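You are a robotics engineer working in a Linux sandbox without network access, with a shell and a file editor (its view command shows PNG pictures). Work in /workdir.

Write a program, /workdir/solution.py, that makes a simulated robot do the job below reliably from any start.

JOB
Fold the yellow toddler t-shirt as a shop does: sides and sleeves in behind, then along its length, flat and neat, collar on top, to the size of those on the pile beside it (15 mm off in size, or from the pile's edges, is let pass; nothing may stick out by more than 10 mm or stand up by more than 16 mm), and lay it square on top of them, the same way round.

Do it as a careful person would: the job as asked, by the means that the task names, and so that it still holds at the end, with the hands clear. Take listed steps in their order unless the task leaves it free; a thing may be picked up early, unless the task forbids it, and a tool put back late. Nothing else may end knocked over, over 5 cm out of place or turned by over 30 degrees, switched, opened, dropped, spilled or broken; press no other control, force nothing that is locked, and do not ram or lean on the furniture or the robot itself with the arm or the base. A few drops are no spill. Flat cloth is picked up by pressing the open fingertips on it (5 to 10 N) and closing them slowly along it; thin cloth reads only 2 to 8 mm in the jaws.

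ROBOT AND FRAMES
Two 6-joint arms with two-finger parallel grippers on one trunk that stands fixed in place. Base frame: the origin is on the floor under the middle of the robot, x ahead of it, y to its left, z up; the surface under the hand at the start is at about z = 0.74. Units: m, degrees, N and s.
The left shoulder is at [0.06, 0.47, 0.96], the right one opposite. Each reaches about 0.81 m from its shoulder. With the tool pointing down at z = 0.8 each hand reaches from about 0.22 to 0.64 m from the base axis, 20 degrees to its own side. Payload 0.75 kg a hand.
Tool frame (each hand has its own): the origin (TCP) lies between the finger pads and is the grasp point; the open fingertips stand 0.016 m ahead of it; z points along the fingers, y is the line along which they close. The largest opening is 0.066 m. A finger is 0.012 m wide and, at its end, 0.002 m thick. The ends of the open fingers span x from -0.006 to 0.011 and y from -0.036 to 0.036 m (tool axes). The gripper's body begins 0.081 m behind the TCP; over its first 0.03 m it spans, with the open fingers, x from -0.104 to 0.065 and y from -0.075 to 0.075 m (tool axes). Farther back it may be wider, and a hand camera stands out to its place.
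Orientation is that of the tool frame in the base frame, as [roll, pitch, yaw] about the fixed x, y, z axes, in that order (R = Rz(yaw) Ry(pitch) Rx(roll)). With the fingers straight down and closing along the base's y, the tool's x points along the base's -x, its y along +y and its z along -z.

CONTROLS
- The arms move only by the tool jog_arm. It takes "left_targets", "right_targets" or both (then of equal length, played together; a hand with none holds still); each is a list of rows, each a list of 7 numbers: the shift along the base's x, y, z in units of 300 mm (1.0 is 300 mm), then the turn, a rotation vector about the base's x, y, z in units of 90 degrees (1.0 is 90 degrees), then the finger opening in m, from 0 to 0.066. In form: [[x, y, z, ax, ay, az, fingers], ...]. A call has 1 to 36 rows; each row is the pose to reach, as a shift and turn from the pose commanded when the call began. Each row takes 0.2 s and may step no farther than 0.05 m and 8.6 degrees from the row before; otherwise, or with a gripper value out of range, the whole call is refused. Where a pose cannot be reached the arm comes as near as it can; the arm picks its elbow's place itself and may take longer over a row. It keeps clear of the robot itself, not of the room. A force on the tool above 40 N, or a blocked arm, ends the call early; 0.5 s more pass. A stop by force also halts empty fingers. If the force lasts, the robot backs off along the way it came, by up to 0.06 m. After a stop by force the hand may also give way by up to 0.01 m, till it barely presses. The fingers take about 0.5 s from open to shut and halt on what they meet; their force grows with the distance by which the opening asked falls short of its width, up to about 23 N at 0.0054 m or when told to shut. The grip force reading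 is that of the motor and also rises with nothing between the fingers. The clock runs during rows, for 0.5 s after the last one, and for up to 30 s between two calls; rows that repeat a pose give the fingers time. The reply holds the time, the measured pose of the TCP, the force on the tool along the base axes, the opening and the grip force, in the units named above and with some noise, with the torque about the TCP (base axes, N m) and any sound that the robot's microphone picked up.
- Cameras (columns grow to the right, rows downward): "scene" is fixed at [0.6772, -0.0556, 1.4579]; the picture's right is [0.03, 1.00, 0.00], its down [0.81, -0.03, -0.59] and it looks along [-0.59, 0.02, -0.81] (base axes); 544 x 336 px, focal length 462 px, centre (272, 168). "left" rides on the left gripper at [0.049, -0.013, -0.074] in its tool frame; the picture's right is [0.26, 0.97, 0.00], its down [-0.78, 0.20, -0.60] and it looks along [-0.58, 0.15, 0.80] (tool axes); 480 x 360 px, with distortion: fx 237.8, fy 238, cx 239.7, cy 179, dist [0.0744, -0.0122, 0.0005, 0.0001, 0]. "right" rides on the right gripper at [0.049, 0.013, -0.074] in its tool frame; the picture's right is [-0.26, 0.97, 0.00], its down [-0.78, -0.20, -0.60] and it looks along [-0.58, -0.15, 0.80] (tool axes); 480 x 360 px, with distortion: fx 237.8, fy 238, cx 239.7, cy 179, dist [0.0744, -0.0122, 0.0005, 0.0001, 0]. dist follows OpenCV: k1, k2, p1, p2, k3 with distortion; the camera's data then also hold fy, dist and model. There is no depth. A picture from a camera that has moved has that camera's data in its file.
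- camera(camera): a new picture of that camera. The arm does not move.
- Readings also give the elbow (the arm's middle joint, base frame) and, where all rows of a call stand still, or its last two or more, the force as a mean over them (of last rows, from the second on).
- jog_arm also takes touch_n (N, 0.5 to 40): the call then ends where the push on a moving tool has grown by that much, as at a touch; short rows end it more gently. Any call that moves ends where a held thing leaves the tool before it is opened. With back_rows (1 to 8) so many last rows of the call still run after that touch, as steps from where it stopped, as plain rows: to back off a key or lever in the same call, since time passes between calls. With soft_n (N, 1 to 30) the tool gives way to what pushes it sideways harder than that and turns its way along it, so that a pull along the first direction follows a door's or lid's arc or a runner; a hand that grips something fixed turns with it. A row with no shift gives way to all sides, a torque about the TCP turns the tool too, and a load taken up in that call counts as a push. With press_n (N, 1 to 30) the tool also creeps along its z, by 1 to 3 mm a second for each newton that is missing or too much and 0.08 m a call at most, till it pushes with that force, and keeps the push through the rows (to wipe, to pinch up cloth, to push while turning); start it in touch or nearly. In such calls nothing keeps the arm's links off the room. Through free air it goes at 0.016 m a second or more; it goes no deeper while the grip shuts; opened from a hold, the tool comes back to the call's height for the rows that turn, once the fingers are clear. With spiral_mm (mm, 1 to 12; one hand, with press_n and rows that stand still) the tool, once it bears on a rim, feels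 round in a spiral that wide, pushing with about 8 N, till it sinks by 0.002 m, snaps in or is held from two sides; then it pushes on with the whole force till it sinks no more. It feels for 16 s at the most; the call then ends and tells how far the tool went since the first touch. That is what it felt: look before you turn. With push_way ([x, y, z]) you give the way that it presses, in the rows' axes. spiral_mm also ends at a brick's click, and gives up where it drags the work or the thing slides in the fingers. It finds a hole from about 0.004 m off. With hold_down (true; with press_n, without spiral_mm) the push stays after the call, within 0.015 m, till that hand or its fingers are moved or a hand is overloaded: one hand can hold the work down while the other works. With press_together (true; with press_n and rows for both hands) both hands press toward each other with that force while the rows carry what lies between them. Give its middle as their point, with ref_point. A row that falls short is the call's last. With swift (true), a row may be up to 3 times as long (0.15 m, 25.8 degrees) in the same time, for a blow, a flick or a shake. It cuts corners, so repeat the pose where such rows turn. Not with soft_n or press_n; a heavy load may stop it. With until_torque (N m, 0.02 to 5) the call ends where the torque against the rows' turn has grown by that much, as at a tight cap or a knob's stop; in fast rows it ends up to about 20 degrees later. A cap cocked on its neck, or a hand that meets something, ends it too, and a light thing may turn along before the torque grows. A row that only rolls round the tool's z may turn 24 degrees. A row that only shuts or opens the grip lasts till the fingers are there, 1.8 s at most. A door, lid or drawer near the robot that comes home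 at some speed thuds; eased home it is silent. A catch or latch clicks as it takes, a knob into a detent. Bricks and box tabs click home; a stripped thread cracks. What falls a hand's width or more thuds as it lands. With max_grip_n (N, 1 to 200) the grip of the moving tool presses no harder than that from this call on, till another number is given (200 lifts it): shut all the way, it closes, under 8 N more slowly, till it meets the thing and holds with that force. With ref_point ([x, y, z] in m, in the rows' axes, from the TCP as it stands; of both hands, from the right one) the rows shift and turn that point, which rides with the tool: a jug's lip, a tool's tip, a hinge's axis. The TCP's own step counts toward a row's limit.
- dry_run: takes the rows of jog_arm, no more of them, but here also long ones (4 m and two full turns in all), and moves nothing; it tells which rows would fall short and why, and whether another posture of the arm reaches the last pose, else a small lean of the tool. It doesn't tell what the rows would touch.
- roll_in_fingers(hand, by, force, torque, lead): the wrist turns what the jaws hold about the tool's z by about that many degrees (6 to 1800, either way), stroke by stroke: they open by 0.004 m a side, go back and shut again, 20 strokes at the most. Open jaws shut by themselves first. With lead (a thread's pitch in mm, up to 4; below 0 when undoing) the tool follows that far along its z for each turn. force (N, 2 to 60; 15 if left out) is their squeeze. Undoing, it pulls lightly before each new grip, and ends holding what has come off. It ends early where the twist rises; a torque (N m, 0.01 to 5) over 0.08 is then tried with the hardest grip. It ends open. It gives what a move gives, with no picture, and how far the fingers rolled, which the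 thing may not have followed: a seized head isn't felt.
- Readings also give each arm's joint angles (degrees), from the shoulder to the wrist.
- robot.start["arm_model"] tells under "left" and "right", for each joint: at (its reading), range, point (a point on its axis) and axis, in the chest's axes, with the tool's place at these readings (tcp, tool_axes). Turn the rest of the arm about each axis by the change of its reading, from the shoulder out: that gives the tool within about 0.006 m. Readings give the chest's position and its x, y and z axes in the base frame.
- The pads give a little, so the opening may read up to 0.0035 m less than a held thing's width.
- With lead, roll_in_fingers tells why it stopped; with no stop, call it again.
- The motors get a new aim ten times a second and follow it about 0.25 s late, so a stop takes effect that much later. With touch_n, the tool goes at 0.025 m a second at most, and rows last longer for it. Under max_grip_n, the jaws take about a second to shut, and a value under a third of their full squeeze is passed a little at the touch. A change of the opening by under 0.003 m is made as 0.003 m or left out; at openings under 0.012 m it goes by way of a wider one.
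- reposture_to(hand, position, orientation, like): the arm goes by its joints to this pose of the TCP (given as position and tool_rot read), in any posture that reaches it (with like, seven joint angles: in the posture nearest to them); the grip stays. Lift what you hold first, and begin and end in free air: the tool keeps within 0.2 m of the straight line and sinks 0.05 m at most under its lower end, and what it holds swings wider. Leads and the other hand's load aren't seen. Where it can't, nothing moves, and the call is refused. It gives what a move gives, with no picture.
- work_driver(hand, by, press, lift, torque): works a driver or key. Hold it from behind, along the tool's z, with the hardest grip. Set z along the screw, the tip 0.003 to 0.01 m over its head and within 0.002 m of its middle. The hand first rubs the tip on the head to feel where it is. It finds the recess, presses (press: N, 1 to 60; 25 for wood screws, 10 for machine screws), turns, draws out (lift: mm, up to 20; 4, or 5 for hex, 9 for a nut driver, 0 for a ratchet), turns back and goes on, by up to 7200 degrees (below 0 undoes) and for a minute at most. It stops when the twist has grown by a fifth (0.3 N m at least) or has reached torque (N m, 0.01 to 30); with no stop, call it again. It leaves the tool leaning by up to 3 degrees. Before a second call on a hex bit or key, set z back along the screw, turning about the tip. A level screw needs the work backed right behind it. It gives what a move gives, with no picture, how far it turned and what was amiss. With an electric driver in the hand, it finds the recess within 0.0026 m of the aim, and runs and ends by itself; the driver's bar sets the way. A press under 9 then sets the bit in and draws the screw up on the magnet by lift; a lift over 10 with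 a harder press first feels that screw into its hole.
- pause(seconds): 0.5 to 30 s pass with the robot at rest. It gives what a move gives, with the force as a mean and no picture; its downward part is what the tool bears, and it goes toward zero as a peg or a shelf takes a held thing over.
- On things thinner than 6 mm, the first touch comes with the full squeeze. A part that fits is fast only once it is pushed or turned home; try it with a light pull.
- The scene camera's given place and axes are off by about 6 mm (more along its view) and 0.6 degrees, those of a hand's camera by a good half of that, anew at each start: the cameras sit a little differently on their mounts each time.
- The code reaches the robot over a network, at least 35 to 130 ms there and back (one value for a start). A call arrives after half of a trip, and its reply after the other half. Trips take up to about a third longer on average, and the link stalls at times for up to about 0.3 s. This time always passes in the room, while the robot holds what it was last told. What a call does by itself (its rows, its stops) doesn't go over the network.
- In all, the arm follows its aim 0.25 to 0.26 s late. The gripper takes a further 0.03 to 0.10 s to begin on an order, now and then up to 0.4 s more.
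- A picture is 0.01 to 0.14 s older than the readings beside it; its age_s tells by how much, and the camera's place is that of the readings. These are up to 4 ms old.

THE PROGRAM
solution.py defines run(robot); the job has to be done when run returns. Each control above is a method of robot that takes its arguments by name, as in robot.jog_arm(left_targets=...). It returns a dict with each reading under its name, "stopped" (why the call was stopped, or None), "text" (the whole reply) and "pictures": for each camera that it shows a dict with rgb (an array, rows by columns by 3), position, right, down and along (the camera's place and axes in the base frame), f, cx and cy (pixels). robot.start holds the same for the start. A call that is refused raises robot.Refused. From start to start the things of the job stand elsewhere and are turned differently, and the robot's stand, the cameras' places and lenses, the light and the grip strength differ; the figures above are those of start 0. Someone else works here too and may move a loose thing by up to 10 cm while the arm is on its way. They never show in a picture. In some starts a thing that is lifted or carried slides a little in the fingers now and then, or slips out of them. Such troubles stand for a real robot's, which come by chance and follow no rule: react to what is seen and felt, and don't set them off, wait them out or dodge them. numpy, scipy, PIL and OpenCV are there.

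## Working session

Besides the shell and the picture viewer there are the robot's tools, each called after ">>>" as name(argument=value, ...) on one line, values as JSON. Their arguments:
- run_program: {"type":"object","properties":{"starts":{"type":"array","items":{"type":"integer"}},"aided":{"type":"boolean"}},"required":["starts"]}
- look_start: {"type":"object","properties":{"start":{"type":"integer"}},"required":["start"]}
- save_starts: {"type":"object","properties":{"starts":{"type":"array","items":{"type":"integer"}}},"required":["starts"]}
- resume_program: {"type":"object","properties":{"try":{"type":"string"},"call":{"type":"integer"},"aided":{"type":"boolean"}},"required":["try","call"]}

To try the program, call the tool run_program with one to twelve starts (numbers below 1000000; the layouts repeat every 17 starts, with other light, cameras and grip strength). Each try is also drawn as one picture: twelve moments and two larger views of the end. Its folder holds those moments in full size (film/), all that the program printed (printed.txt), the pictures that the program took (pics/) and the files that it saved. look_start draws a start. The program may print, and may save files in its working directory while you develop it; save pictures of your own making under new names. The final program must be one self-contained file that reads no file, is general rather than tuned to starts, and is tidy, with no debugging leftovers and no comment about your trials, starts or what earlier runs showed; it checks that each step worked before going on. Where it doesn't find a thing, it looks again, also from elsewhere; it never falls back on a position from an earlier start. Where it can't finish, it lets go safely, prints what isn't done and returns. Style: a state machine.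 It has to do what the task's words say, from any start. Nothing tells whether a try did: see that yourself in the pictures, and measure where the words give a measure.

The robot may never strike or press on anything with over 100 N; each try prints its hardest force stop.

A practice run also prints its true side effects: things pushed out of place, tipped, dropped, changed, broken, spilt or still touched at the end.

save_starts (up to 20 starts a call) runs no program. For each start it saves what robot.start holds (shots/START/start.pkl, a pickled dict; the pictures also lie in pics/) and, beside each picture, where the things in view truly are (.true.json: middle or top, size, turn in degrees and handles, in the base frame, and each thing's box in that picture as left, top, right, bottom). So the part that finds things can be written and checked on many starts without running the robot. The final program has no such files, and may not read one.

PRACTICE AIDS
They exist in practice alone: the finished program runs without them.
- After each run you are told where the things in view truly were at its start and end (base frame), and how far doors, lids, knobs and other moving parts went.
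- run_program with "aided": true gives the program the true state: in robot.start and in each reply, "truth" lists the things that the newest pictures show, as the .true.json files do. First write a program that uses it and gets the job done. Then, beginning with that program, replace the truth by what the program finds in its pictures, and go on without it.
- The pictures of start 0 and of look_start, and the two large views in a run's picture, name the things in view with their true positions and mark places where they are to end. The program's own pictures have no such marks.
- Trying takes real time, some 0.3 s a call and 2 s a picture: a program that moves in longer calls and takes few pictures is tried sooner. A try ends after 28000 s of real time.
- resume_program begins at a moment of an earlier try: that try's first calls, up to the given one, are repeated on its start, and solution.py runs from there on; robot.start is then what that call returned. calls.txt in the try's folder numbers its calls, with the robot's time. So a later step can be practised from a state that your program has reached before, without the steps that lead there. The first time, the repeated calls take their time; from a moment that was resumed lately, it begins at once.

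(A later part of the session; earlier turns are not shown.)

```bash
cd /workdir/dev; cat see1.py
```

```text
import scipy.ndimage as ndi

# Half outline of a flat toddler t-shirt (along from the hem, across from the middle), m.
PATTERN = np.array([[0, 0], [0, 150.3], [239, 149.7], [223, 187.5], [304.5, 239], [317, 225.5], [356, 155], [395, 61],
                    [406, 49.5], [396, 28], [392, 0]]) / 1000
OUTLINE = np.vstack([PATTERN, PATTERN[-2:0:-1] * [1, -1]])


def off_outline(points, polygon):
    """Signed distance of points from a polygon (outside > 0) and the outward normals there."""
    sides = np.roll(polygon, -1, 0) - polygon
    d = points[:, None] - polygon
    r = d - np.clip((d * sides).sum(-1) / (sides * sides).sum(-1), 0, 1)[..., None] * sides
    length = np.linalg.norm(r, axis=-1)
    k, i = length.argmin(1), np.arange(len(points))
    normal = (sides[:, ::-1] * [-1, 1] / np.linalg.norm(sides, axis=1)[:, None])[k]
    return length[i, k] * np.sign((r[i, k] * normal).sum(1)), normal


class View:
    """One picture, its colour masks and the pose of its camera."""

    def __init__(self, picture, arm=None):
        self.arm = arm
        self.K = np.array([[picture["f"], 0, picture["cx"]], [0, picture.get("fy", picture["f"]), picture["cy"]], [0, 0, 1.0]])
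        self.dist = np.array(picture.get("dist", np.zeros(5)), float)
        self.given = (np.array(picture["position"], float),
                      Rot.from_matrix(np.array([picture["right"], picture["down"], picture["along"]]).T).as_matrix())
        self.c, self.R = self.given
        self.nudge = np.zeros(6)
        self.raw = picture["rgb"]
        if arm is not None:
            p, tool, J, _ = arm.fk(arm.q)
            self.chain = np.zeros((6, 12))
            self.chain[:3, :6] = J[:3] + np.cross(J[3:].T, self.c - p).T
            self.chain[3:, :6] = J[3:]
            self.chain[:3, 6:9] = self.chain[3:, 9:] = tool
            self.q, self.opening = arm.q.copy(), arm.opening
        self.place()
        rgb = cv2.GaussianBlur(picture["rgb"].astype(np.float32), (0, 0), 0.7)
        top, low = rgb.max(2), rgb.min(2)
        pale = (low > 0.62 * top) & (top > 0.6 * np.percentile(top, 97))
        white = np.median(rgb[pale], 0) if pale.sum() > 500 else np.full(3, np.percentile(top, 97) * 0.9)
        self.rgb = rgb = rgb / white
        r, g, b = rgb[..., 0], rgb[..., 1], rgb[..., 2]
        self.yellow = tidy((g - b > 0.22 * r) & (g > 0.60 * r) & (g < r) & (r > 0.45), 200)
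        self.blue = tidy((b > 1.3 * r) & (b > 1.05 * g) & (b > 0.2), 200)
        self.dark = (rgb.max(2) < 0.55) & ~self.blue & ~self.yellow

    def place(self):
        """Update the camera pose from the arm's calibration."""
        c, R = self.given
        if self.arm is not None:
            p0, R0 = self.arm.fk(self.q)[:2]
            p1, R1 = self.arm.fk(self.q + self.arm.offsets)[:2]
            c = p1 + R1 @ (R0.T @ (c - p0) + self.arm.mount[:3])
            R = R1 @ rotv(self.arm.mount[3:]) @ R0.T @ R
        self.c, self.R = c + self.nudge[:3], rotv(self.nudge[3:]) @ R

    def rays(self, pixels):
        if not len(pixels):
            return np.zeros((0, 3))
        flat = cv2.undistortPointsIter(pixels.reshape(-1, 1, 2).astype(float), self.K, self.dist, None, None, (3, 20, 1e-8))
        return np.c_[flat.reshape(-1, 2), np.ones(len(pixels))]

    def hit(self, rays, z):
        d = rays @ self.R.T
        return self.c + d * ((z - self.c[2]) / np.minimum(d[:, 2], -1e-3))[:, None]

    def pixels(self, points):
        return self.project((points - self.c) @ self.R)

    def project(self, q):
        flat = q[..., :2] / np.maximum(q[..., 2:], 1e-3)
        r2 = np.minimum((flat * flat).sum(-1, keepdims=True), 4)
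        return flat * (1 + self.dist[0] * r2 + self.dist[1] * r2 * r2) * self.K[[0, 1], [0, 1]] + self.K[:2, 2]

    def sample(self, image, points):
        uv = self.pixels(points).astype(np.float32)
        return cv2.remap(image.astype(np.float32), uv[..., 0], uv[..., 1], cv2.INTER_LINEAR)

    def border(self, mask, tone, beyond):
        """Rays through the sub-pixel border of a mask, where what lies beyond it passes the given test."""
        contours = cv2.findContours(mask.astype(np.uint8), cv2.RETR_EXTERNAL, cv2.CHAIN_APPROX_NONE)[0]
        if not contours:
            return np.zeros((0, 3))
        at = np.concatenate([c[::2, 0] for c in contours])
        gy, gx = np.gradient(cv2.GaussianBlur(mask.astype(np.float32), (0, 0), 2))
        out = -np.c_[gx[at[:, 1], at[:, 0]], gy[at[:, 1], at[:, 0]]]
        out /= np.linalg.norm(out, axis=1)[:, None] + 1e-9
        line = (at[:, None] + np.arange(-4, 5.1, 0.5)[None, :, None] * out[:, None]).astype(np.float32)
        profile = cv2.remap(tone, line[..., 0], line[..., 1], cv2.INTER_LINEAR)
        inner, outer = profile[:, :3].mean(1)[:, None], profile[:, -3:].mean(1)[:, None]
        shift = 0.5 * np.clip((profile - outer) / np.maximum(inner - outer, 1e-3), 0, 1).sum(1) - 4.25
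        good = beyond(cv2.remap(self.rgb, line[:, -4:, 0], line[:, -4:, 1], cv2.INTER_LINEAR)).all(1)
        good &= (line.min(1) > 1).all(1) & (line.max(1) < np.array(mask.shape[::-1]) - 2).all(1)
        return self.rays((at + shift[:, None] * out)[good])

    def fingertips(self):
        """Pairs of a fingertip's corner and the ray on which it shows, both in the tool frame."""
        found, (c, R) = [], self.arm.camera
        for side in (-1, 1):
            corner = np.array([0.0076, side * (self.opening / 2 + 0.0011), 0.0181])
            at, behind = self.project((np.array([corner, corner + [0, side * 0.002, -0.004]]) - c) @ R)
            origin = at.astype(int) - [38, 48]
            patch = self.rgb[origin[1]:origin[1] + 76, origin[0]:origin[0] + 76].max(2)
            dark = patch < 0.55 * np.percentile(patch, 70)
            blobs, count = ndi.label(ndi.binary_opening(dark))
            if count == 1 and 0.02 < dark.mean() < 0.45:
                pixels = np.argwhere(dark & ndi.binary_dilation(blobs > 0, iterations=3))[:, ::-1]
                ahead = pixels @ unit(at - behind)
                found.append((corner, unit(R @ self.rays(origin + pixels[ahead > ahead.max() - 1.5].mean(0)[None])[0])))
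        return found

    def yellow_border(self):
        return self.border(self.yellow, self.rgb[..., 1] - self.rgb[..., 2], lambda c: (c[..., 2] > 0.56) & (c[..., 2] > 0.75 * c[..., 0]))


def tidy(mask, least):
    labels, count = ndi.label(ndi.binary_opening(mask))
    keep = np.bincount(labels.ravel(), minlength=count + 1) >= least
    keep[0] = False
    return keep[labels]


def rough_shirt(views):
    """Pose (x, y, yaw) at which the pattern best covers the yellow in the views."""
    cell, xs, ys = 0.01, np.arange(-0.1, 1.1, 0.01), np.arange(-0.8, 0.8, 0.01)
    grid = np.stack(np.broadcast_arrays(xs[:, None], ys[None], TABLE), -1)
    votes = sum(v.sample(np.where(v.yellow, 1.0, np.where(v.dark, 0.0, -1.0)), grid) for v in views)
    votes = np.clip(votes, -1.5, 1.5).astype(np.float32)
    best = (-np.inf, None)
    for yaw in np.radians(np.arange(-180, 180, 4)):
        shape = (OUTLINE - [0.2, 0]) @ plane(yaw).T
        stamp = np.zeros((65, 65), np.float32)
        cv2.fillPoly(stamp, [np.round((shape[:, ::-1] / cell + 32) * 8).astype(np.int32)], 1, shift=3)
        _, score, _, (j, i) = cv2.minMaxLoc(cv2.matchTemplate(votes, stamp, cv2.TM_CCORR))
        if score > best[0]:
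            best = (score, np.r_[np.array([xs[i + 32], ys[j + 32]]) - plane(yaw) @ [0.2, 0], yaw], score / stamp.sum())
    return best[1], best[2]


def plane(yaw):
    return np.array([[math.cos(yaw), -math.sin(yaw)], [math.sin(yaw), math.cos(yaw)]])


ARM_SPREAD = np.r_[np.radians([1.0, 0.6, 0.6, 3.0, 1.5, 2.0]), [0.003] * 3, np.radians([0.3] * 3)]
HAND_SPREAD = np.r_[[0.001] * 3, np.radians([0.15] * 3)]
SCENE_SPREAD = np.r_[[0.008] * 3, np.radians([0.7] * 3)]


def fit_shirt(groups, poses, arms=()):
    """Fit the pattern to the yellow borders. Each group of views has its own shirt pose; the given
    arms are calibrated along the way. Returns the poses and, per group, each view's share of good points."""
    views = [(k, v, v.yellow_border()[::2]) for k, group in enumerate(groups) for v in group]
    tips = [(v.arm, *tip) for _, v, _ in views if v.arm in arms and v.opening > 0.02 for tip in v.fingertips()]
    poses = np.array(poses, float)
    first_arm = poses.size
    first_view = first_arm + 12 * len(arms)
    size = first_view + 6 * len(views)
    spread = np.concatenate([np.full(first_arm, 1.0)] + [ARM_SPREAD] * len(arms) + [SCENE_SPREAD if v.arm is None else HAND_SPREAD for _, v, _ in views])
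    for width in (0.03, 0.03, 0.02, 0.015, 0.01, 0.007, 0.005, 0.003, 0.002, 0.002, 0.002, 0.002):
        now = np.concatenate([np.zeros(first_arm)] + [np.r_[a.offsets, a.mount] for a in arms] + [v.nudge for _, v, _ in views])
        H, g, shares = np.diag(spread ** -2), -now / spread ** 2, []
        for n, (k, view, rays) in enumerate(views):
            view.place()
            P = view.hit(rays, TABLE + 0.003)
            turn, arm_of = plane(poses[k, 2]), P[:, :2] - poses[k, :2]
            miss, normal = off_outline(arm_of @ turn, OUTLINE)
            normal, d = normal @ turn.T, P - view.c
            m = np.c_[normal, -(normal * d[:, :2]).sum(1) / d[:, 2]]
            twist = np.c_[m, np.cross(d, m)]
            J = np.zeros((len(P), size))
            J[:, 3 * k:3 * k + 3] = np.c_[-normal, normal[:, 0] * arm_of[:, 1] - normal[:, 1] * arm_of[:, 0]]
            J[:, first_view + 6 * n:][:, :6] = twist
            if view.arm in arms:
                J[:, first_arm + 12 * arms.index(view.arm):][:, :12] = twist @ view.chain
            noise = 0.0015 + np.linalg.norm(d, axis=1) * np.linalg.norm(m, axis=1) / view.K[0, 0]
            weight = (noise ** 2 + width ** 2) ** -1 * (1 + (miss / (1.5 * width)) ** 2) ** -2
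            H += J.T @ (J * weight[:, None])
            g -= J.T @ (miss * weight)
            near = np.abs(miss) < 0.1
            shares.append((k, (np.abs(miss) < 0.004).sum(), near.sum()))
        for arm, corner, ray in tips:
            ray, d = rotv(arm.mount[3:]) @ ray, corner - arm.camera[0] - arm.mount[:3]
            across = np.eye(3) - np.outer(ray, ray)
            miss = across @ d
            J = np.c_[across, np.cross(np.eye(3), d).T]
            weight = 0.001 ** -2 * (1 + miss @ miss / (0.7 * width) ** 2) ** -2
            k = first_arm + 12 * arms.index(arm) + 6
            H[k:k + 6, k:k + 6] += weight * J.T @ J
            g[k:k + 6] += weight * J.T @ miss
        step = np.linalg.solve(H, g)
        poses += step[:first_arm].reshape(-1, 3)
        for n, arm in enumerate(arms):
            arm.offsets = arm.offsets + step[first_arm + 12 * n:][:6]
            arm.mount = arm.mount + step[first_arm + 12 * n + 6:][:6]
        for n, (_, view, _) in enumerate(views):
            view.nudge = view.nudge + step[first_view + 6 * n:][:6]
    for _, view, _ in views:
        view.place()
    return poses, shares


from scipy.optimize import least_squares


def folded_outline(length, width):
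    """Outline of the shirt with its sides in: the origin in the middle of the lower end, the collar ahead."""
    half = np.array([[0, 0], [0, width / 2], [length - 0.011 - (width / 2 - 0.061) * 0.41, width / 2], [length - 0.011, 0.061],
                     [length, 0.0495], [length - 0.010, 0.028], [length - 0.014, 0]])
    return np.vstack([half, half[-2:0:-1] * [1, -1]])


def fit_outline(points, shape, guess, slack, widths=(0.02, 0.008, 0.003)):
    """Fit x, y, yaw and the sizes of shape(*sizes) to border points; also gives each point's miss."""
    def miss(p):
        return off_outline((points[:, :2] - p[:2]) @ plane(p[2]), shape(*p[3:]))[0]
    p = np.array(guess, float)
    for width in widths:
        p = least_squares(lambda p: np.r_[miss(p), width * (p - guess) / slack], p, loss="arctan", f_scale=width, max_nfev=15).x
    return p, miss(p)
```

```bash
cd /workdir/dev; cat exp1.py; echo ------; cat e5.py; echo -----; cat e6.py; echo ----; cat mock.py
```

```text
def snap(g, cams=HANDS):
    return [View(g.pic(c), g.arms.get(c)) for c in cams]
def frame_of(p): return Frame(p[:2], math.degrees(p[2]))
def report(g, F, tag):
    T = true_frame(g.truth()); LOG(f"    FIT {tag} err {np.round((F.o - T.o)[:2] * 1000, 1)} {F.yaw - T.yaw:.1f} " + " ".join(f"{np.degrees(a.offsets).round(1)} {(a.mount[:3]*1000).round(1)}" for a in g.arms.values()))
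def view_from(g, x, y, z, yaw, lean, tag="view"):
    g.go({h: Pose(np.array([x, a.side * y, z]), attitude(-a.side * yaw, lean), 0.066) for h, a in g.arms.items()}, tag=tag, step=0.045, turn=8)
    return snap(g)
def survey(g):
    V = [View(p, g.arms.get(c)) for c, p in g.robot.start["pictures"].items()]
    for v in [(0.42, 0.13, 1.10, 0, 0), (0.34, 0.14, 0.95, 25, -10), (0.42, 0.17, 1.02, 75, 5), (0.50, 0.17, 0.95, 35, 15)]:
        V += view_from(g, *v)
    P, sh = fit_shirt([V], [rough_shirt(V)[0]], list(g.arms.values()))
    for a in g.arms.values(): a.resync()
    g.groups, g.poses = [V], list(P)
    F = frame_of(P[0]); report(g, F, "survey"); LOG(str([(int(a), int(b)) for _, a, b in sh]))
    return F
def relook(g, N):
    V = view_from(g, 0.55, 0.15, 0.95, 20, 10) + view_from(g, 0.36, 0.14, 1.0, 0, -5)
    P, sh = fit_shirt(g.groups + [V], g.poses + [np.r_[N.o[:2], math.radians(N.yaw)]], list(g.arms.values()))
    for a in g.arms.values(): a.resync()
    g.groups.append(V); g.poses = list(P)
    F = frame_of(P[-1]); report(g, F, "relook"); LOG(str([(int(a), int(b)) for k, a, b in sh if k == len(P) - 1]))
    return F
def jaws(arm, inner, out, width, z=0.0, push=0.0, scoop=0.0):
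    yaw = math.degrees(math.atan2(out[1], out[0])) - 90
    mid = -arm.side * 45
    yaw = mid + (yaw - mid + 90) % 180 - 90
    R = rotv(np.cross(UP, out) * math.radians(scoop)) @ attitude(yaw)
    if np.linalg.norm(inner - arm.shoulder) > 0.66 and abs(out @ unit(inner - arm.shoulder)) > 0.7: R = arm.within_reach(inner + out * 0.02, R)
    else: R = arm.within_reach(inner + out * 0.02, R, R[:, 1])
    y = R[:, 1] * np.sign(R[:, 1] @ out)
    tip = inner + y * width / 2; tip[2] = inner[2] + z + abs(y[2]) * width / 2
    return Pose(tip, R, width, push)
def pinch(g, spec, push=6, tag="pinch", pics=False, scoop=0, rows=8):
    P = lambda f, z, push=0: {h: jaws(g.arms[h], i, o, w * f, z, push, scoop) for h, (i, o, w) in spec.items()}
    g.go(P(1, 0.06), P(1, 0.022), hold=1, learn=1, tag=tag + " hover")
    g.go(P(1, 0.001), P(1, 0.001, push), step=0.008, n=2, hold=1, tag=tag + " press")
    if pics: [g.pic(h) for h in spec]
    g.go(P(0, 0.001, push), n=rows, hold=2, tag=tag + " shut")
    if pics: [g.pic(h) for h in spec]
    LOG("    PINCH " + tag + " " + str({h: g.arms[h].opening for h in spec}))
def release(g, hands, width=0.03):
    g.go({h: g.now(h, grip=width) for h in hands}, tag="open")
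    g.go({h: g.now(h, UP * 0.08) for h in hands}, step=0.02, tag="off")
def inspect(g):
    view_from(g, 0.50, 0.13, 1.08, 0, -12); view_from(g, 0.46, 0.14, 1.0, 80, 0); g.pic("scene"); g.truth()

def aim(yaw, out, scoop=0.0, lean=0.0, toward=None):
    """Tool with that yaw; scoop points the fingers against out, lean points them along toward."""
    R = rotv(np.cross(UP, out) * math.radians(scoop)) @ attitude(yaw)
    return R if not lean else rotv(np.cross(toward, UP) * math.radians(lean)) @ R
def grasp(g, spec, push=5, tag="grasp", rows=8, z=0.001, hover=0.025):
    """spec: hand -> (inner, out, width, R)"""
    def P(f, z, push=0):
        o = {}
        for h, (inner, out, w, R) in spec.items():
            y = R[:, 1] * np.sign(R[:, 1] @ out); tip = inner + y * w * f / 2; tip[2] = inner[2] + z + abs(y[2]) * w * f / 2 + 0.006 * abs(R[2, 0])
            o[h] = Pose(tip, R, w * f, push)
        return o
    g.go(P(1, 0.07), P(1, hover), hold=1, learn=1, tag=tag + " hover"); [g.pic(h) for h in spec]
    g.go(P(1, z + 0.002), P(1, z + 0.002, push), step=0.008, n=2, hold=1, tag=tag + " press")
    for h in spec:
        a = g.arms[h]; J = a.fk(a.q)[2]; give = float(J[2] ** 2 @ a.GIVE)
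        a.bias[2] += np.clip((a.force[2] - push - 2) * give, -0.005, 0.006)
    g.go(P(1, z + 0.002, push), hold=1, tag=tag + " press2"); [g.pic(h) for h in spec]
    g.go(P(0, z + 0.002, push), n=rows, hold=2, tag=tag + " shut"); [g.pic(h) for h in spec]
    LOG("    PINCH " + tag + " " + str({h: g.arms[h].opening for h in spec}))
def swing(g, ends, height=0.8, n=20, **kw):
    paths = {}
    for h, end in ends.items():
        a = g.now(h, push=0); r = np.linalg.norm((end.tip - a.tip)[:2]) / 2; paths[h] = []
        for t in np.linspace(0, 1, n + 1)[1:]:
            p = blend(a, end, (1 - math.cos(math.pi * t)) / 2); tip = p.tip + UP * height * r * math.sin(math.pi * t)
            paths[h].append(Pose(tip, g.arms[h].within_reach(tip, p.rot), 0.0))
    g.play(paths, **kw)
def outline(views, z): return np.concatenate([v.hit(v.yellow_border(), z) for v in views])
def things(g):
    t = g.seen["truth"]; t = t["things"] if isinstance(t, dict) else t
    return {x["name"].split()[1]: x for x in t}
------
def run(robot):
    g = Rig(robot)
    var = (start_no() // 17) % 12
    F = survey(g); N = Frame([0.265, {7: 0.025, 9: 0.04}.get(var, 0.0)], 0)
    drag(g, F, N)
    F = relook(g, N); g.save("drag")
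    U = F.R[:, 0]; m = 0.09
    for near, far in (HANDS, HANDS[::-1]):
        s = g.arms[near].side; V = s * F.R[:, 1]
        at = lambda u, v, z=0.0: F.at(u, s * v, z)
        def fold(spec, scoop=4, du=0, over=0, height=0.8, shift=np.zeros(3), tag=""):
            pinch(g, {h: (at(u, v) + shift, V, w) for h, (u, v, w) in spec.items()}, pics=True, scoop=scoop, tag=tag)
            starts = {h: g.now(h) for h in spec}; ends = {h: at(u + du, 2 * m - v - over, 0.012) for h, (u, v, w) in spec.items()}
            arc(g, ends, starts=starts, height=height, tag="arc")
            if over: g.go({h: g.now(h, V * over) for h in spec}, step=0.01, tag="back")
            [g.pic(h) for h in HANDS]; g.truth()
            release(g, spec); g.pic(far); g.pic("scene"); return g.truth()
        sleeve = (0.298, 0.213, 0.04)
        if var not in (5, 6): g.go({far: Pose(np.array([0.44, -s * 0.20, 0.98]), attitude(s * 75, 25), 0.066)}, tag="watch")
        if var in (0, 1, 2, 3, 4, 11):
            hem, scoop = {0: ((0.025, 0.13, 0.04), 0), 1: ((0.025, 0.12, 0.05), 4), 2: ((0.025, 0.13, 0.04), 8), 3: ((0.06, 0.128, 0.04), 4), 4: ((0.12, 0.128, 0.04), 4), 11: ((0.02, 0.137, 0.03), 4)}[var]
            k = 2 if s > 0 else 3
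            g.pic("scene"); g.pic(far); T0 = g.truth(); T1 = fold({near: hem}, scoop, tag="hem")
            shift = (np.array(T1["own_corners"][k]) - T0["own_corners"][k]) * [1, 1, 0]; LOG(f"    sleeve shift {shift}")
            fold({near: sleeve}, shift=shift, tag="sleeve")
        if var == 5: fold({near: sleeve, far: (0.025, 0.13, 0.035)}, tag="both")
        if var == 6: fold({near: sleeve, far: (0.06, 0.13, 0.035)}, tag="both")
        if var == 7: fold({near: sleeve}, du=0.025, tag="sleeve")
        if var == 8: fold({near: (0.275, 0.198, 0.04)}, du=0.01, tag="sleeve")
        if var == 9: fold({near: sleeve}, over=0.035, tag="sleeve")
        if var == 10: fold({near: sleeve}, height=1.0, tag="sleeve")
        if var in (5, 6, 7, 9): break
    inspect(g); g.save("side")
-----
def run(robot):
    now = robot.start; robot.start = pickle.load(open("/workdir/shots/225/start.pkl", "rb"))
    g = Rig(robot); g.load("/workdir/runs/007_start225/state_side.pkl")
    V = view_from(g, 0.50, 0.15, 1.0, 60, 0) + view_from(g, 0.34, 0.14, 0.98, 10, -5); g.truth()
    p, miss = fit_outline(outline(V, 0.747), folded_outline, [0.265, 0, 0, 0.406, 0.18], np.array([0.05, 0.05, 0.2, 0.01, 0.02]))
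    LOG(f"    STRIP {p.round(4)} {np.mean(abs(miss) < 0.004):.2f}")
    F = frame_of(p); U, W = F.R[:, 0], F.R[:, 1]; L = p[3]
    grasp(g, {h: (F.at(0.025, a.side * 0.062), -U, 0.038, aim(F.yaw + a.side * 90, -U, 3, 15, -a.side * W)) for h, a in g.arms.items()}, tag="hem")
    g.save("hem")
    swing(g, {h: Pose(F.at(L - 0.045, a.side * 0.062, 0.028), aim(F.yaw + a.side * 90, -U, 0, 30, -a.side * W), 0.0) for h, a in g.arms.items()}, height=0.8, n=24, tag="over")
    g.pic("scene"); g.truth(); snap(g)
    release(g, HANDS); g.pic("scene"); g.truth()
    V = view_from(g, 0.56, 0.15, 0.98, 60, 0) + view_from(g, 0.47, 0.14, 0.98, 10, 0); g.pic("scene"); g.truth()
    p, miss = fit_outline(outline(V, 0.753), folded_outline, [*F.at(0.2, 0)[:2], p[2], 0.2, 0.18], np.array([0.05, 0.05, 0.2, 0.03, 0.02]))
    LOG(f"    PACK {p.round(4)} {np.mean(abs(miss) < 0.004):.2f}")
    g.save("length")
    F = frame_of(p); U, W = F.R[:, 0], F.R[:, 1]; L = p[3]
    g.go({"left": Pose(np.array([0.42, 0.22, 0.93]), attitude(-80, 25), 0.066), "right": Pose(np.array([0.38, -0.36, 1.05]), attitude(0, 0), 0.066)}); snap(g)
    B = things(g)["blue"]; Pf = Frame(B["centre"], B["yaw"] + 90); Pf.o[2] = 0.78
    a = g.arms["right"]; R = aim(F.yaw - 90, -U, 3, 12, W)
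    grasp(g, {"right": (F.at(0.035, 0), -U, 0.052, R)}, tag="edge", hover=0.045, z=0.003); g.pic("left"); g.pic("scene")
    g.save("edge")
    g.go({"right": g.now("right", UP * 0.06 + U * 0.01, push=0)}, {"right": g.now("right", UP * 0.16 + U * 0.04, push=0)}, {"right": g.now("right", UP * 0.27 + U * 0.03, push=0)}, step=0.025, tag="lift")
    g.pic("left"); g.pic("scene"); g.truth()
    mid = Pose((g.now("right").tip + Pf.at(0.12, 0, 0.23)) / 2, attitude(0), 0.0); R = attitude(Pf.yaw + 90)
    g.go({"right": mid}, {"right": Pose(Pf.at(0.13, 0, 0.23), R, 0.0)}, turn=5, hold=3, learn=0.5, tag="carry"); g.pic("scene"); g.truth()
    g.save("carry")
    way = [(0.13, 0.18), (0.07, 0.16), (0.0, 0.125), (-0.05, 0.07), (-0.08, 0.02)]
    g.go(*[{"right": Pose(Pf.at(u, 0, z), R, 0.0)} for u, z in way], step=0.015, hold=1, tag="lay"); g.pic("scene"); g.truth(); snap(g)
    g.go({"right": g.now("right", -0.012 * Pf.R[:, 0], grip=0.03)}, tag="open"); g.pic("scene")
    g.go({"right": g.now("right", -0.025 * Pf.R[:, 0])}, {"right": g.now("right", -0.025 * Pf.R[:, 0] + 0.1 * UP)}, step=0.015, tag="off")
    for u, v, z, yaw, lean in [(-0.02, 0, 0.25, 0, 0), (0.0, 0.2, 0.05, -90, 25)]:
        g.go({"right": Pose(Pf.at(u, v, z + 0.1), attitude(Pf.yaw + yaw, lean), 0.066)}, {"right": Pose(Pf.at(u, v, z), attitude(Pf.yaw + yaw, lean), 0.066)}, tag="see"); g.pic("right")
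    g.pic("scene"); g.truth(); g.save("end")
----
"""Ideal robot for catching coding slips: python3 mock.py START"""
import sys, os, pickle, json, glob, math, copy
import numpy as np, cv2
n = int(sys.argv[1]); os.makedirs(f'/tmp/mock/start{n}', exist_ok=True); os.chdir(f'/tmp/mock/start{n}')
if os.path.exists('log.txt'): os.remove('log.txt')
S = {}; exec(open('/workdir/solution.py').read(), S)
M = {}; exec(open('/workdir/dev/lib1.py').read() + open('/workdir/dev/see1.py').read(), M); M['LOG'] = lambda x: None
Rot, rotv = M['Rot'], M['rotv']
class Robot:
    class Refused(Exception): pass
    def __init__(s):
        d = pickle.load(open(f'/workdir/shots/{n % 17}/start.pkl', 'rb')); T = {}
        for f in glob.glob(f'/workdir/shots/{n % 17}/pics/*.true.json'):
            for t in json.load(open(f))['things']: T[t['name']] = t
        d['truth'] = dict(things=list(T.values())); s.start = d; s.now = {k: v for k, v in d.items() if k != 'pictures'}
        s.arms = {h: M['Arm'](h, d) for h in ('left', 'right')}; s.t = 0; s.T = T
        s.cmd = {h: (a.read_p, a.read_R) for h, a in s.arms.items()}; s.q = {h: a.q for h, a in s.arms.items()}
        s.cam = {}
        for h, a in s.arms.items():
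            p = d['pictures'][h]; s.cam[h] = (a.read_R.T @ (p['position'] - a.read_p), a.read_R.T @ np.array([p['right'], p['down'], p['along']]).T)
    def jog_arm(s, left_targets=None, right_targets=None, **kw):
        for h, rows in (('left', left_targets), ('right', right_targets)):
            if rows is None: continue
            assert 1 <= len(rows) <= 36; p0, R0 = s.cmd[h]; a = s.arms[h]; k = len(rows)
            for r in rows:
                p, R = p0 + 0.3 * np.array(r[:3]), rotv(np.array(r[3:6]) * math.pi / 2) @ R0
                assert np.linalg.norm(p - s.cmd[h][0]) <= 0.05 and np.linalg.norm(M['logm'](R @ s.cmd[h][1].T)) <= math.radians(8.6) and 0 <= r[6] <= 0.066
                s.cmd[h] = p, R; s.q[h], e = a.ik(p, R, s.q[h])
                s.bad = getattr(s, 'bad', 0) + (e > 0.003)
                if e > 0.003 and s.bad < 4: print('unreachable', h, p.round(3), np.degrees(s.q[h]).round())
            q = s.q[h] + a.SAG * a.fk(s.q[h])[3]; p, R = a.fk(q)[:2]
            s.now.update({h + '_position': p.tolist(), h + '_tool_rot': Rot.from_matrix(R).as_euler('xyz', degrees=True).tolist(), h + '_opening': max(rows[-1][6], 0.002), h + '_joint angles': np.insert(np.degrees(q), 2, 0).tolist()})
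        s.t += 0.2 * k + 0.6
        return dict(s.now, clock=round(s.t, 1), stopped=None, text='', pictures={})
    def pause(s, seconds): s.t += seconds; return dict(s.now, clock=round(s.t, 1), stopped=None, text='', pictures={})
    def camera(s, camera):
        p = dict(s.start['pictures'][camera])
        if camera != 'scene':
            t, R = np.array(s.now[camera + '_position']), Rot.from_euler('xyz', s.now[camera + '_tool_rot'], degrees=True).as_matrix()
            c, Q = t + R @ s.cam[camera][0], R @ s.cam[camera][1]
            p.update(position=c, right=Q[:, 0], down=Q[:, 1], along=Q[:, 2])
            v = M['View'](p); im = np.full_like(p['rgb'], 220)
            F = M['true_frame'](s.T['yellow toddler t-shirt'])
            dense = lambda P: np.concatenate([np.linspace(a, b, 10) for a, b in zip(P, np.roll(P, -1, 0))])
            cv2.fillPoly(im, [(v.pixels(dense(np.array([F.at(u, w, 0.003) for u, w in M['OUTLINE']]))) * 8).astype(np.int32)], (220, 175, 70), shift=3)
            b = s.T.get('folded blue t-shirt')
            if b: cv2.fillPoly(im, [(v.pixels(dense(np.array([np.array(b['centre']) + M['rz'](b['yaw']) @ [i * 0.09, j * 0.1, 0.008] for i, j in ((1, 1), (1, -1), (-1, -1), (-1, 1))]))) * 8).astype(np.int32)], (70, 110, 160), shift=3)
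            p['rgb'] = im
        return dict(s.now, clock=round(s.t, 1), stopped=None, text='', pictures={camera: p})
r = Robot(); S['run'](r); print('done, sim time', round(r.t, 1))
```

```bash
cd /workdir; ls; ls runs; ls runs/007_start225 runs/009_start225; cat dev/mont.py; cat start0/pics/000_scene.true.json 2>/dev/null | head -80; ls shots
```

```text
dev
pics
runs
shots
solution.py
start0
002_start1
003_start7
004_start24
004_start3
004_start7
005_start24
005_start41
005_start58
005_start7
006_start24
006_start41
006_start58
006_start7
007_start205
007_start225
007_start245
007_start265
007_start285
007_start305
007_start308
007_start328
007_start348
007_start368
007_start388
007_start391
009_start225
runs/007_start225:
calls.txt
film
film.png
log.txt
pics
printed.txt
rec.pkl
solution.py
state_drag.pkl
state_side.pkl

runs/009_start225:
calls.txt
film
film.png
log.txt
pics
printed.txt
rec.pkl
solution.py
state_carry.pkl
state_edge.pkl
state_end.pkl
state_hem.pkl
state_length.pkl
import sys, cv2, numpy as np
def mont(files, cols=3, h=360, out='/tmp/a.png'):
    ims=[]
    for f in files:
        i=cv2.imread(f) if isinstance(f,str) else f
        i=cv2.resize(i,(int(round(i.shape[1]*h/i.shape[0])),h),interpolation=cv2.INTER_AREA if h<i.shape[0] else cv2.INTER_CUBIC)
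        if isinstance(f,str): cv2.putText(i,f.split('/')[-1][:-4],(4,14),0,0.5,(0,0,255),1)
        ims.append(i)
    rows=[np.hstack(ims[k:k+cols]) for k in range(0,len(ims),cols)]
    W=max(r.shape[1] for r in rows)
    cv2.imwrite(out,np.vstack([np.pad(r,((0,0),(0,W-r.shape[1]),(0,0))) for r in rows]))
if __name__=='__main__':
    mont(sys.argv[3:],int(sys.argv[1]),int(sys.argv[2]))
0
1
10
11
12
13
14
15
16
2
205
225
245
265
285
3
305
308
328
348
368
388
391
4
5
6
7
8
9
```

View /workdir/start0/pics/000_scene.png

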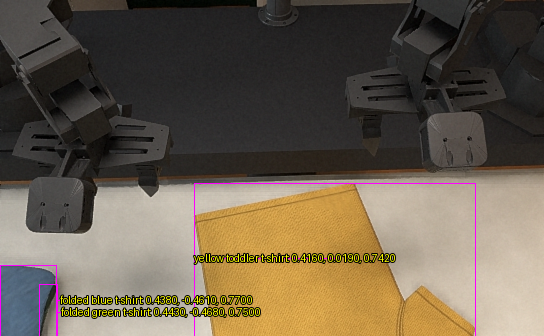

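View /workdir/runs/007_start225/film.png

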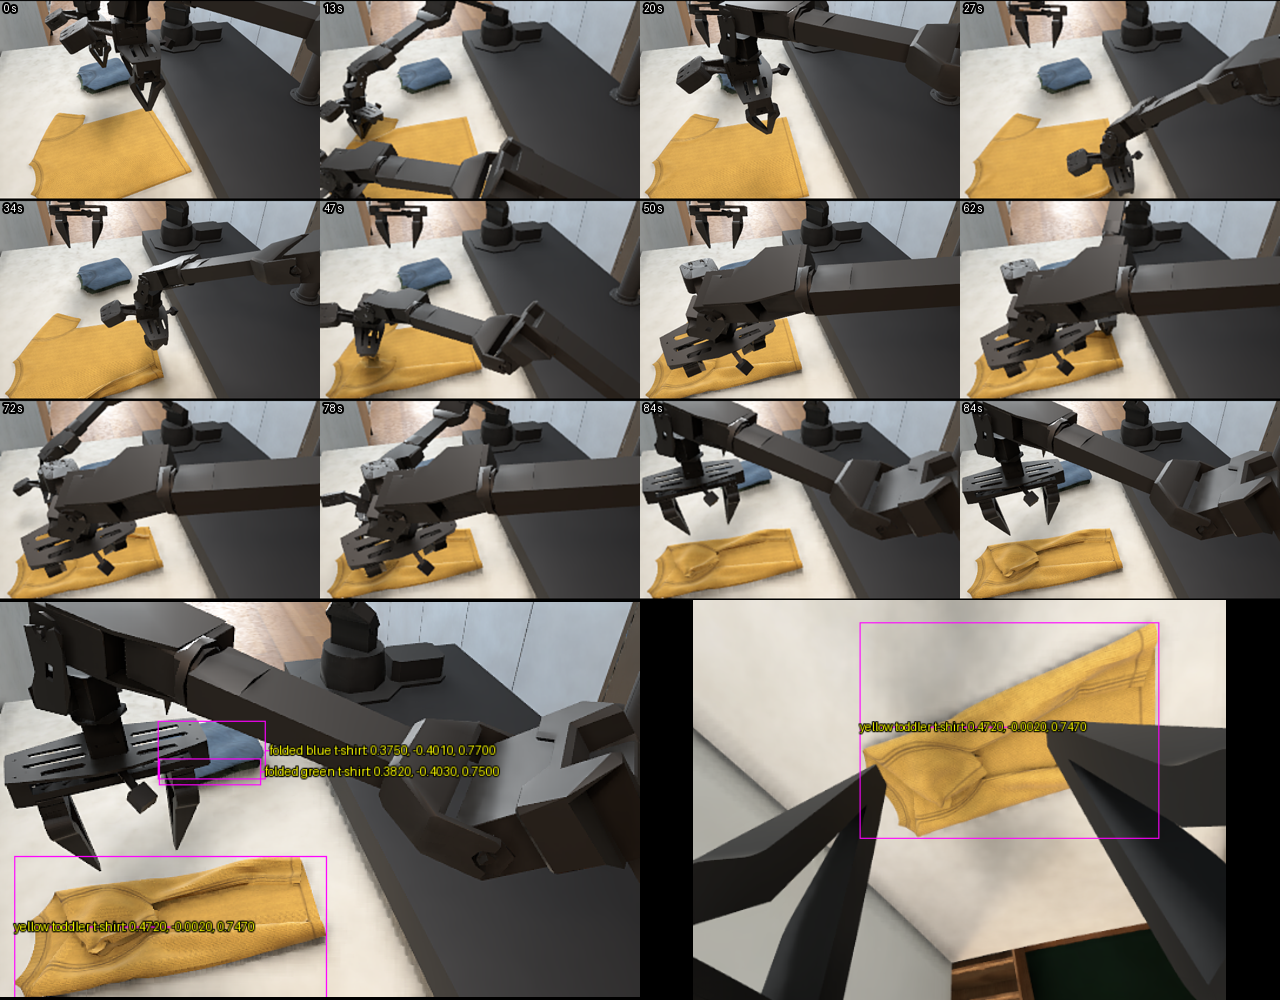

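```bash
cd /workdir; cat runs/007_start225/printed.txt | head -40; ls runs/007_start225/film runs/007_start225/pics | head -120; cat runs/007_start225/log.txt | cut -c1-220 | sed -n 1,80p
```

```text
runs/007_start225/film:
00_0s.png
01_13s.png
02_20s.png
03_27s.png
04_34s.png
05_47s.png
06_50s.png
07_62s.png
08_72s.png
09_78s.png
10_84s.png
11_84s.png

runs/007_start225/pics:
000_left.json
000_left.png
000_right.json
000_right.png
000_scene.json
000_scene.png
002_left.json
002_left.png
003_right.json
003_right.png
005_left.json
005_left.png
006_right.json
006_right.png
009_left.json
009_left.png
010_right.json
010_right.png
012_left.json
012_left.png
013_right.json
013_right.png
019_left.json
019_left.png
020_right.json
020_right.png
022_left.json
022_left.png
023_right.json
023_right.png
026_scene.json
026_scene.png
027_right.json
027_right.png
030_left.json
030_left.png
033_left.json
033_left.png
035_left.json
035_left.png
036_right.json
036_right.png
040_right.json
040_right.png
041_scene.json
041_scene.png
044_left.json
044_left.png
047_left.json
047_left.png
049_left.json
049_left.png
050_right.json
050_right.png
054_right.json
054_right.png
055_scene.json
055_scene.png
057_scene.json
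057_scene.png
058_left.json
058_left.png
062_right.json
062_right.png
064_right.json
064_right.png
067_left.json
067_left.png
068_right.json
068_right.png
071_left.json
071_left.png
072_scene.json
072_scene.png
075_right.json
075_right.png
078_right.json
078_right.png
080_left.json
080_left.png
081_right.json
081_right.png
085_left.json
085_left.png
086_scene.json
086_scene.png
088_left.json
088_left.png
089_right.json
089_right.png
092_left.json
092_left.png
093_right.json
093_right.png
094_scene.json
094_scene.png
[1 view] t=1.5 
    l tip=[0.4185, 0.1325, 1.1075] err=[-1.5, 2.5, 7.5] rerr=[-0.5, -0.5, -0.0] F=[-3.6, 2.4, -4.0] o=0.0661 g=0.1 q=[43, 28, 38, 0, 107, 43]
    r tip=[0.4182, -0.1299, 1.1043] err=[-1.8, 0.1, 4.3] rerr=[0.2, -0.3, 0.4] F=[-1.6, -1.3, -1.8] o=0.0661 g=0.1 q=[44, 28, 38, 0, 107, 43]
[4 view] t=3.0 
    l tip=[0.3419, 0.1358, 0.9547] err=[1.9, -4.2, 4.7] rerr=[-0.0, 0.1, 0.6] F=[0.0, -1.1, 0.9] o=0.0661 g=0.1 q=[48, 24, 75, 4, 91, 23]
    r tip=[0.3426, -0.1356, 0.9542] err=[2.6, 4.4, 4.2] rerr=[-0.0, -0.2, -0.4] F=[0.5, 0.6, 0.7] o=0.0661 g=0.0 q=[48, 24, 75, 4, 91, 23]
[7 view] t=5.1 
    l tip=[0.4205, 0.1718, 1.0197] err=[0.5, 1.8, -0.3] rerr=[0.4, 0.2, 0.4] F=[-0.2, -0.2, -1.8] o=0.0661 g=0.1 q=[38, 19, 69, 3, 88, -36]
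    r tip=[0.4183, -0.1695, 1.0182] err=[-1.7, 0.5, -1.8] rerr=[-0.2, 0.3, 0.1] F=[0.3, 0.1, -0.7] o=0.0661 g=0.1 q=[39, 19, 69, 3, 88, -36]
[10 view] t=7.1 
    l tip=[0.4985, 0.17, 0.951] err=[-1.5, 0.0, 1.0] rerr=[0.3, 0.5, -0.1] F=[-1.0, 0.5, 0.2] o=0.0661 g=0.1 q=[34, 25, 74, 0, 67, -1]
    r tip=[0.4974, -0.169, 0.9502] err=[-2.6, 1.0, 0.2] rerr=[-0.2, 0.1, 0.3] F=[0.8, 0.7, 1.5] o=0.0661 g=0.1 q=[34, 25, 75, 0, 66, -1]
    TRUTH [[0.243, -0.191, 0.742], [0.198, 0.107, 0.742], [0.488, 0.231, 0.743], [0.557, -0.224, 0.743]] neck [0.601, 0.016, 0.742] top 0.748 c [0.423, -0.011, 0.742] box [[0.488, 0.231, 0.743], [0.198, 0.107, 0.742], [0
    FIT survey err [-2.4  1.8] 0.5 [ 0.4  0.1 -0.3 -2.3  2.4 -0.1] [ 0.3 -3.3 -4. ] [ 0.1 -0.5 -0.3  1.6 -0.3 -1.8] [ 2.4  1.1 -2.4]
[(116, 127), (85, 85), (69, 69), (103, 103), (97, 97), (112, 112), (121, 121), (171, 178), (139, 146), (38, 38), (57, 57)]
[13 hover] t=9.3 
    l tip=[0.5215, 0.1352, 0.7601] err=[-0.3, 0.3, -4.9] rerr=[0.5, 0.3, 0.3] F=[-5.0, 3.2, 1.4] o=0.0 g=20.9 q=[36, 58, 50, 2, 70, 1]
    r tip=[0.5653, -0.1162, 0.7565] err=[4.2, -4.2, -8.5] rerr=[-0.7, 0.5, -0.7] F=[-5.7, -3.7, 1.8] o=0.0 g=23.8 q=[34, 67, 34, 0, 74, -18]
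[14 drag] t=12.9 
    l tip=[0.5999, 0.121, 0.7454] err=[-0.1, -4.0, 3.4] rerr=[-0.7, -0.3, -0.4] F=[-4.5, 0.4, 8.4] o=0.0 g=21.3 q=[31, 66, 38, 7, 60, -15]
    r tip=[0.5937, -0.1125, 0.7493] err=[-6.3, 12.5, 7.3] rerr=[0.7, -0.4, 0.8] F=[-6.0, -2.0, 10.6] o=0.0 g=23.2 q=[32, 66, 39, 2, 62, -13]
[15 up] t=14.1 
    l tip=[0.6001, 0.1279, 0.7846] err=[0.1, 2.9, -5.4] rerr=[-0.3, 0.1, 0.2] F=[7.6, -3.9, -1.6] o=0.0 g=21.0 q=[31, 61, 40, 6, 62, -15]
    r tip=[0.5968, -0.1244, 0.7836] err=[-3.2, 0.6, -6.4] rerr=[0.3, 0.4, -0.2] F=[5.8, 4.2, -0.9] o=0.0 g=23.8 q=[31, 62, 40, 2, 65, -13]
[16 view] t=15.4 
    l tip=[0.55, 0.1534, 0.9397] err=[0.0, 3.4, -10.3] rerr=[-0.1, 0.2, -0.1] F=[-0.7, -0.6, -0.7] o=0.0655 g=0.2 q=[33, 43, 45, 0, 81, 14]
    r tip=[0.5462, -0.1477, 0.9458] err=[-3.8, 2.3, -4.2] rerr=[0.5, 0.6, 0.0] F=[0.2, 0.1, -2.3] o=0.0661 g=0.0 q=[34, 44, 43, -3, 85, 16]
[19 view] t=17.1 
    l tip=[0.3618, 0.14, 0.9927] err=[1.8, -0.0, -7.3] rerr=[-0.3, 0.3, -0.2] F=[3.4, -2.7, 0.7] o=0.0655 g=0.1 q=[45, 20, 72, 6, 89, 45]
    r tip=[0.3605, -0.138, 0.9941] err=[0.5, 2.0, -5.9] rerr=[0.7, 0.6, 0.2] F=[3.3, 2.6, 1.0] o=0.0661 g=0.0 q=[46, 21, 72, 3, 92, 47]
    TRUTH [[0.266, -0.14, 0.742], [0.277, 0.161, 0.742], [0.586, 0.226, 0.742], [0.572, -0.225, 0.742]] neck [0.654, -0.003, 0.742] top 0.748 c [0.475, 0.003, 0.742] box [[0.277, 0.161, 0.742], [0.266, -0.14, 0.742], [0.
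    FIT relook err [-0.4  1.8] 0.5 [ 0.2  0.2 -0.3 -2.4  2.2 -0.2] [-0.1 -3.1 -4.9] [-0.1 -0.4 -0.4  1.6 -0.4 -1.9] [ 1.8  0.9 -2.3]
[(72, 72), (58, 58), (101, 102), (91, 92)]
== saved drag at call 21
[22 watch] t=20.4 
    r tip=[0.4343, -0.2025, 0.9889] err=[-5.7, -2.5, 8.9] rerr=[-0.2, -0.4, -0.3] F=[1.0, 0.0, 0.6] o=0.0661 g=0.1 q=[27, 8, 95, 19, 62, -53]
    TRUTH [[0.266, -0.14, 0.742], [0.277, 0.161, 0.742], [0.586, 0.226, 0.742], [0.572, -0.225, 0.742]] neck [0.654, -0.003, 0.742] top 0.748 c [0.475, 0.003, 0.742] box [[0.277, 0.161, 0.742], [0.266, -0.14, 0.742], [0.
[25 hem hover] t=22.9 
    l tip=[0.287, 0.1626, 0.7671] err=[-5.2, 5.8, 3.3] rerr=[0.1, 0.2, -0.0] F=[0.3, -0.8, 1.1] o=0.0497 g=0.1 q=[52, 24, 116, 7, 36, 47]
[26 hem press] t=24.6 
    l tip=[0.2883, 0.1609, 0.7416] err=[-3.9, 4.1, -1.1] rerr=[0.7, 0.6, 0.0] F=[-3.6, 5.6, 14.5] o=0.05 g=2.0 q=[52, 28, 115, 7, 33, 47]
[28 hem shut] t=27.2 
    l tip=[0.2953, 0.1316, 0.7421] err=[3.7, -0.3, 1.1] rerr=[0.3, -0.1, 0.8] F=[-2.2, 4.1, 10.5] o=0.0042 g=2.6 q=[54, 31, 109, 6, 35, 51]
    PINCH hem {'left': 0.0042}
[30 arc] t=31.0 
    l tip=[0.2933, 0.0708, 0.7521] err=[3.2, -1.1, 0.1] rerr=[0.1, -0.4, 0.4] F=[-1.3, 3.5, 2.0] o=0.0021 g=30.0 q=[59, 36, 96, 5, 43, 56]
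    TRUTH [[0.262, -0.133, 0.742], [0.283, 0.068, 0.756], [0.562, 0.222, 0.742], [0.565, -0.227, 0.741]] neck [0.654, -0.001, 0.742] top 0.768 c [0.472, 0.001, 0.744] box [[0.275, 0.097, 0.752], [0.262, -0.133, 0.742], [
[33 open] t=32.1 
    l tip=[0.2935, 0.0699, 0.7522] err=[3.4, -2.1, 0.2] rerr=[-0.1, -0.5, 0.4] F=[-0.6, 1.8, 1.4] o=0.0301 g=0.1 q=[59, 36, 96, 5, 42, 56]
[34 off] t=33.5 
    l tip=[0.2923, 0.0692, 0.8288] err=[2.2, -2.8, -3.2] rerr=[0.1, -0.2, 0.3] F=[-0.6, 0.3, -1.5] o=0.0301 g=0.0 q=[59, 28, 93, 5, 54, 57]
    TRUTH [[0.262, -0.133, 0.742], [0.288, 0.066, 0.754], [0.562, 0.222, 0.741], [0.565, -0.227, 0.741]] neck [0.654, -0.001, 0.742] top 0.768 c [0.473, 0.002, 0.743] box [[0.276, 0.106, 0.743], [0.262, -0.133, 0.742], [
    sleeve shift [-0.024 -0.004 -0.   ]
[37 sleeve hover] t=36.5 
    l tip=[0.5421, 0.2345, 0.7651] err=[-1.2, 0.5, 1.7] rerr=[-0.0, 0.3, 0.4] F=[-2.4, 0.4, 0.5] o=0.0392 g=0.1 q=[24, 48, 69, 7, 60, 22]
[38 sleeve press] t=38.3 
    l tip=[0.5447, 0.2338, 0.7416] err=[1.4, -0.3, -0.8] rerr=[-0.1, -0.1, -0.1] F=[-1.9, 0.2, 11.6] o=0.0392 g=0.1 q=[24, 51, 69, 7, 57, 21]
[40 sleeve shut] t=40.9 
    l tip=[0.5491, 0.2177, 0.7425] err=[6.3, 3.7, 1.5] rerr=[0.1, -0.5, 0.1] F=[-5.1, 4.2, 11.0] o=0.0024 g=17.1 q=[26, 53, 64, 6, 59, 23]
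    PINCH sleeve {'left': 0.0024}
[42 arc] t=44.7 
    l tip=[0.5638, -0.0304, 0.7537] err=[3.1, -2.5, 1.7] rerr=[-0.3, -0.4, -0.6] F=[1.0, -0.6, 2.2] o=0.0024 g=16.6 q=[44, 69, 37, 8, 39, 38]
    TRUTH [[0.262, -0.133, 0.742], [0.291, 0.056, 0.754], [0.576, -0.034, 0.76], [0.565, -0.227, 0.742]] neck [0.652, 0.0, 0.742] top 0.774 c [0.473, -0.023, 0.745] box [[0.275, 0.083, 0.762], [0.262, -0.133, 0.742], [0.
[45 open] t=45.8 
    l tip=[0.5635, -0.0324, 0.7539] err=[2.8, -4.6, 1.9] rerr=[-0.5, -0.8, -0.7] F=[1.7, -1.5, 5.1] o=0.0301 g=0.1 q=[44, 69, 37, 8, 38, 38]
[46 off] t=47.1 
    l tip=[0.5594, -0.0302, 0.8215] err=[-1.3, -2.4, -10.5] rerr=[0.3, 0.4, -0.6] F=[0.7, -0.8, -0.9] o=0.0304 g=0.0 q=[44, 62, 38, 8, 46, 39]
    TRUTH [[0.266, -0.135, 0.742], [0.29, 0.056, 0.754], [0.571, -0.039, 0.765], [0.567, -0.221, 0.741]] neck [0.652, 0.005, 0.742] top 0.774 c [0.474, -0.019, 0.745] box [[0.275, 0.086, 0.759], [0.266, -0.135, 0.742], [
[49 watch] t=50.0 
    l tip=[0.4434, 0.1969, 0.9758] err=[3.4, -3.1, -4.2] rerr=[-0.4, -0.1, -0.4] F=[3.0, -2.0, 0.8] o=0.0661 g=0.0 q=[27, 10, 94, 24, 58, -56]
    TRUTH [[0.266, -0.135, 0.742], [0.29, 0.056, 0.754], [0.571, -0.039, 0.765], [0.567, -0.221, 0.741]] neck [0.652, 0.005, 0.742] top 0.774 c [0.474, -0.019, 0.745] box [[0.275, 0.086, 0.759], [0.266, -0.135, 0.742], [
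[52 hem hover] t=53.6 
    r tip=[0.2765, -0.1373, 0.7668] err=[-8.5, -4.4, 3.1] rerr=[-0.2, 0.0, -0.0] F=[1.3, -0.7, 0.7] o=0.0497 g=0.0 q=[56, 26, 113, 2, 40, 57]
[53 hem press] t=55.4 
    r tip=[0.2785, -0.1346, 0.7441] err=[-6.4, -1.6, 1.3] rerr=[-0.7, 0.6, 0.5] F=[-4.3, -5.0, 15.2] o=0.0504 g=1.6 q=[56, 30, 111, 2, 38, 56]
[55 hem shut] t=58.0 
    r tip=[0.2892, -0.1073, 0.7445] err=[3.6, 0.7, 3.5] rerr=[-0.1, -0.1, -0.7] F=[-0.9, -6.0, 11.0] o=0.0024 g=29.8 q=[57, 33, 105, 1, 40, 58]
    PINCH hem {'right': 0.0024}
[57 arc] t=61.8 
    r tip=[0.2879, -0.0447, 0.7548] err=[0.8, 3.3, 2.8] rerr=[-0.1, 0.1, -0.4] F=[-1.8, -1.9, 1.2] o=0.0024 g=30.6 q=[61, 39, 90, 1, 49, 63]
```

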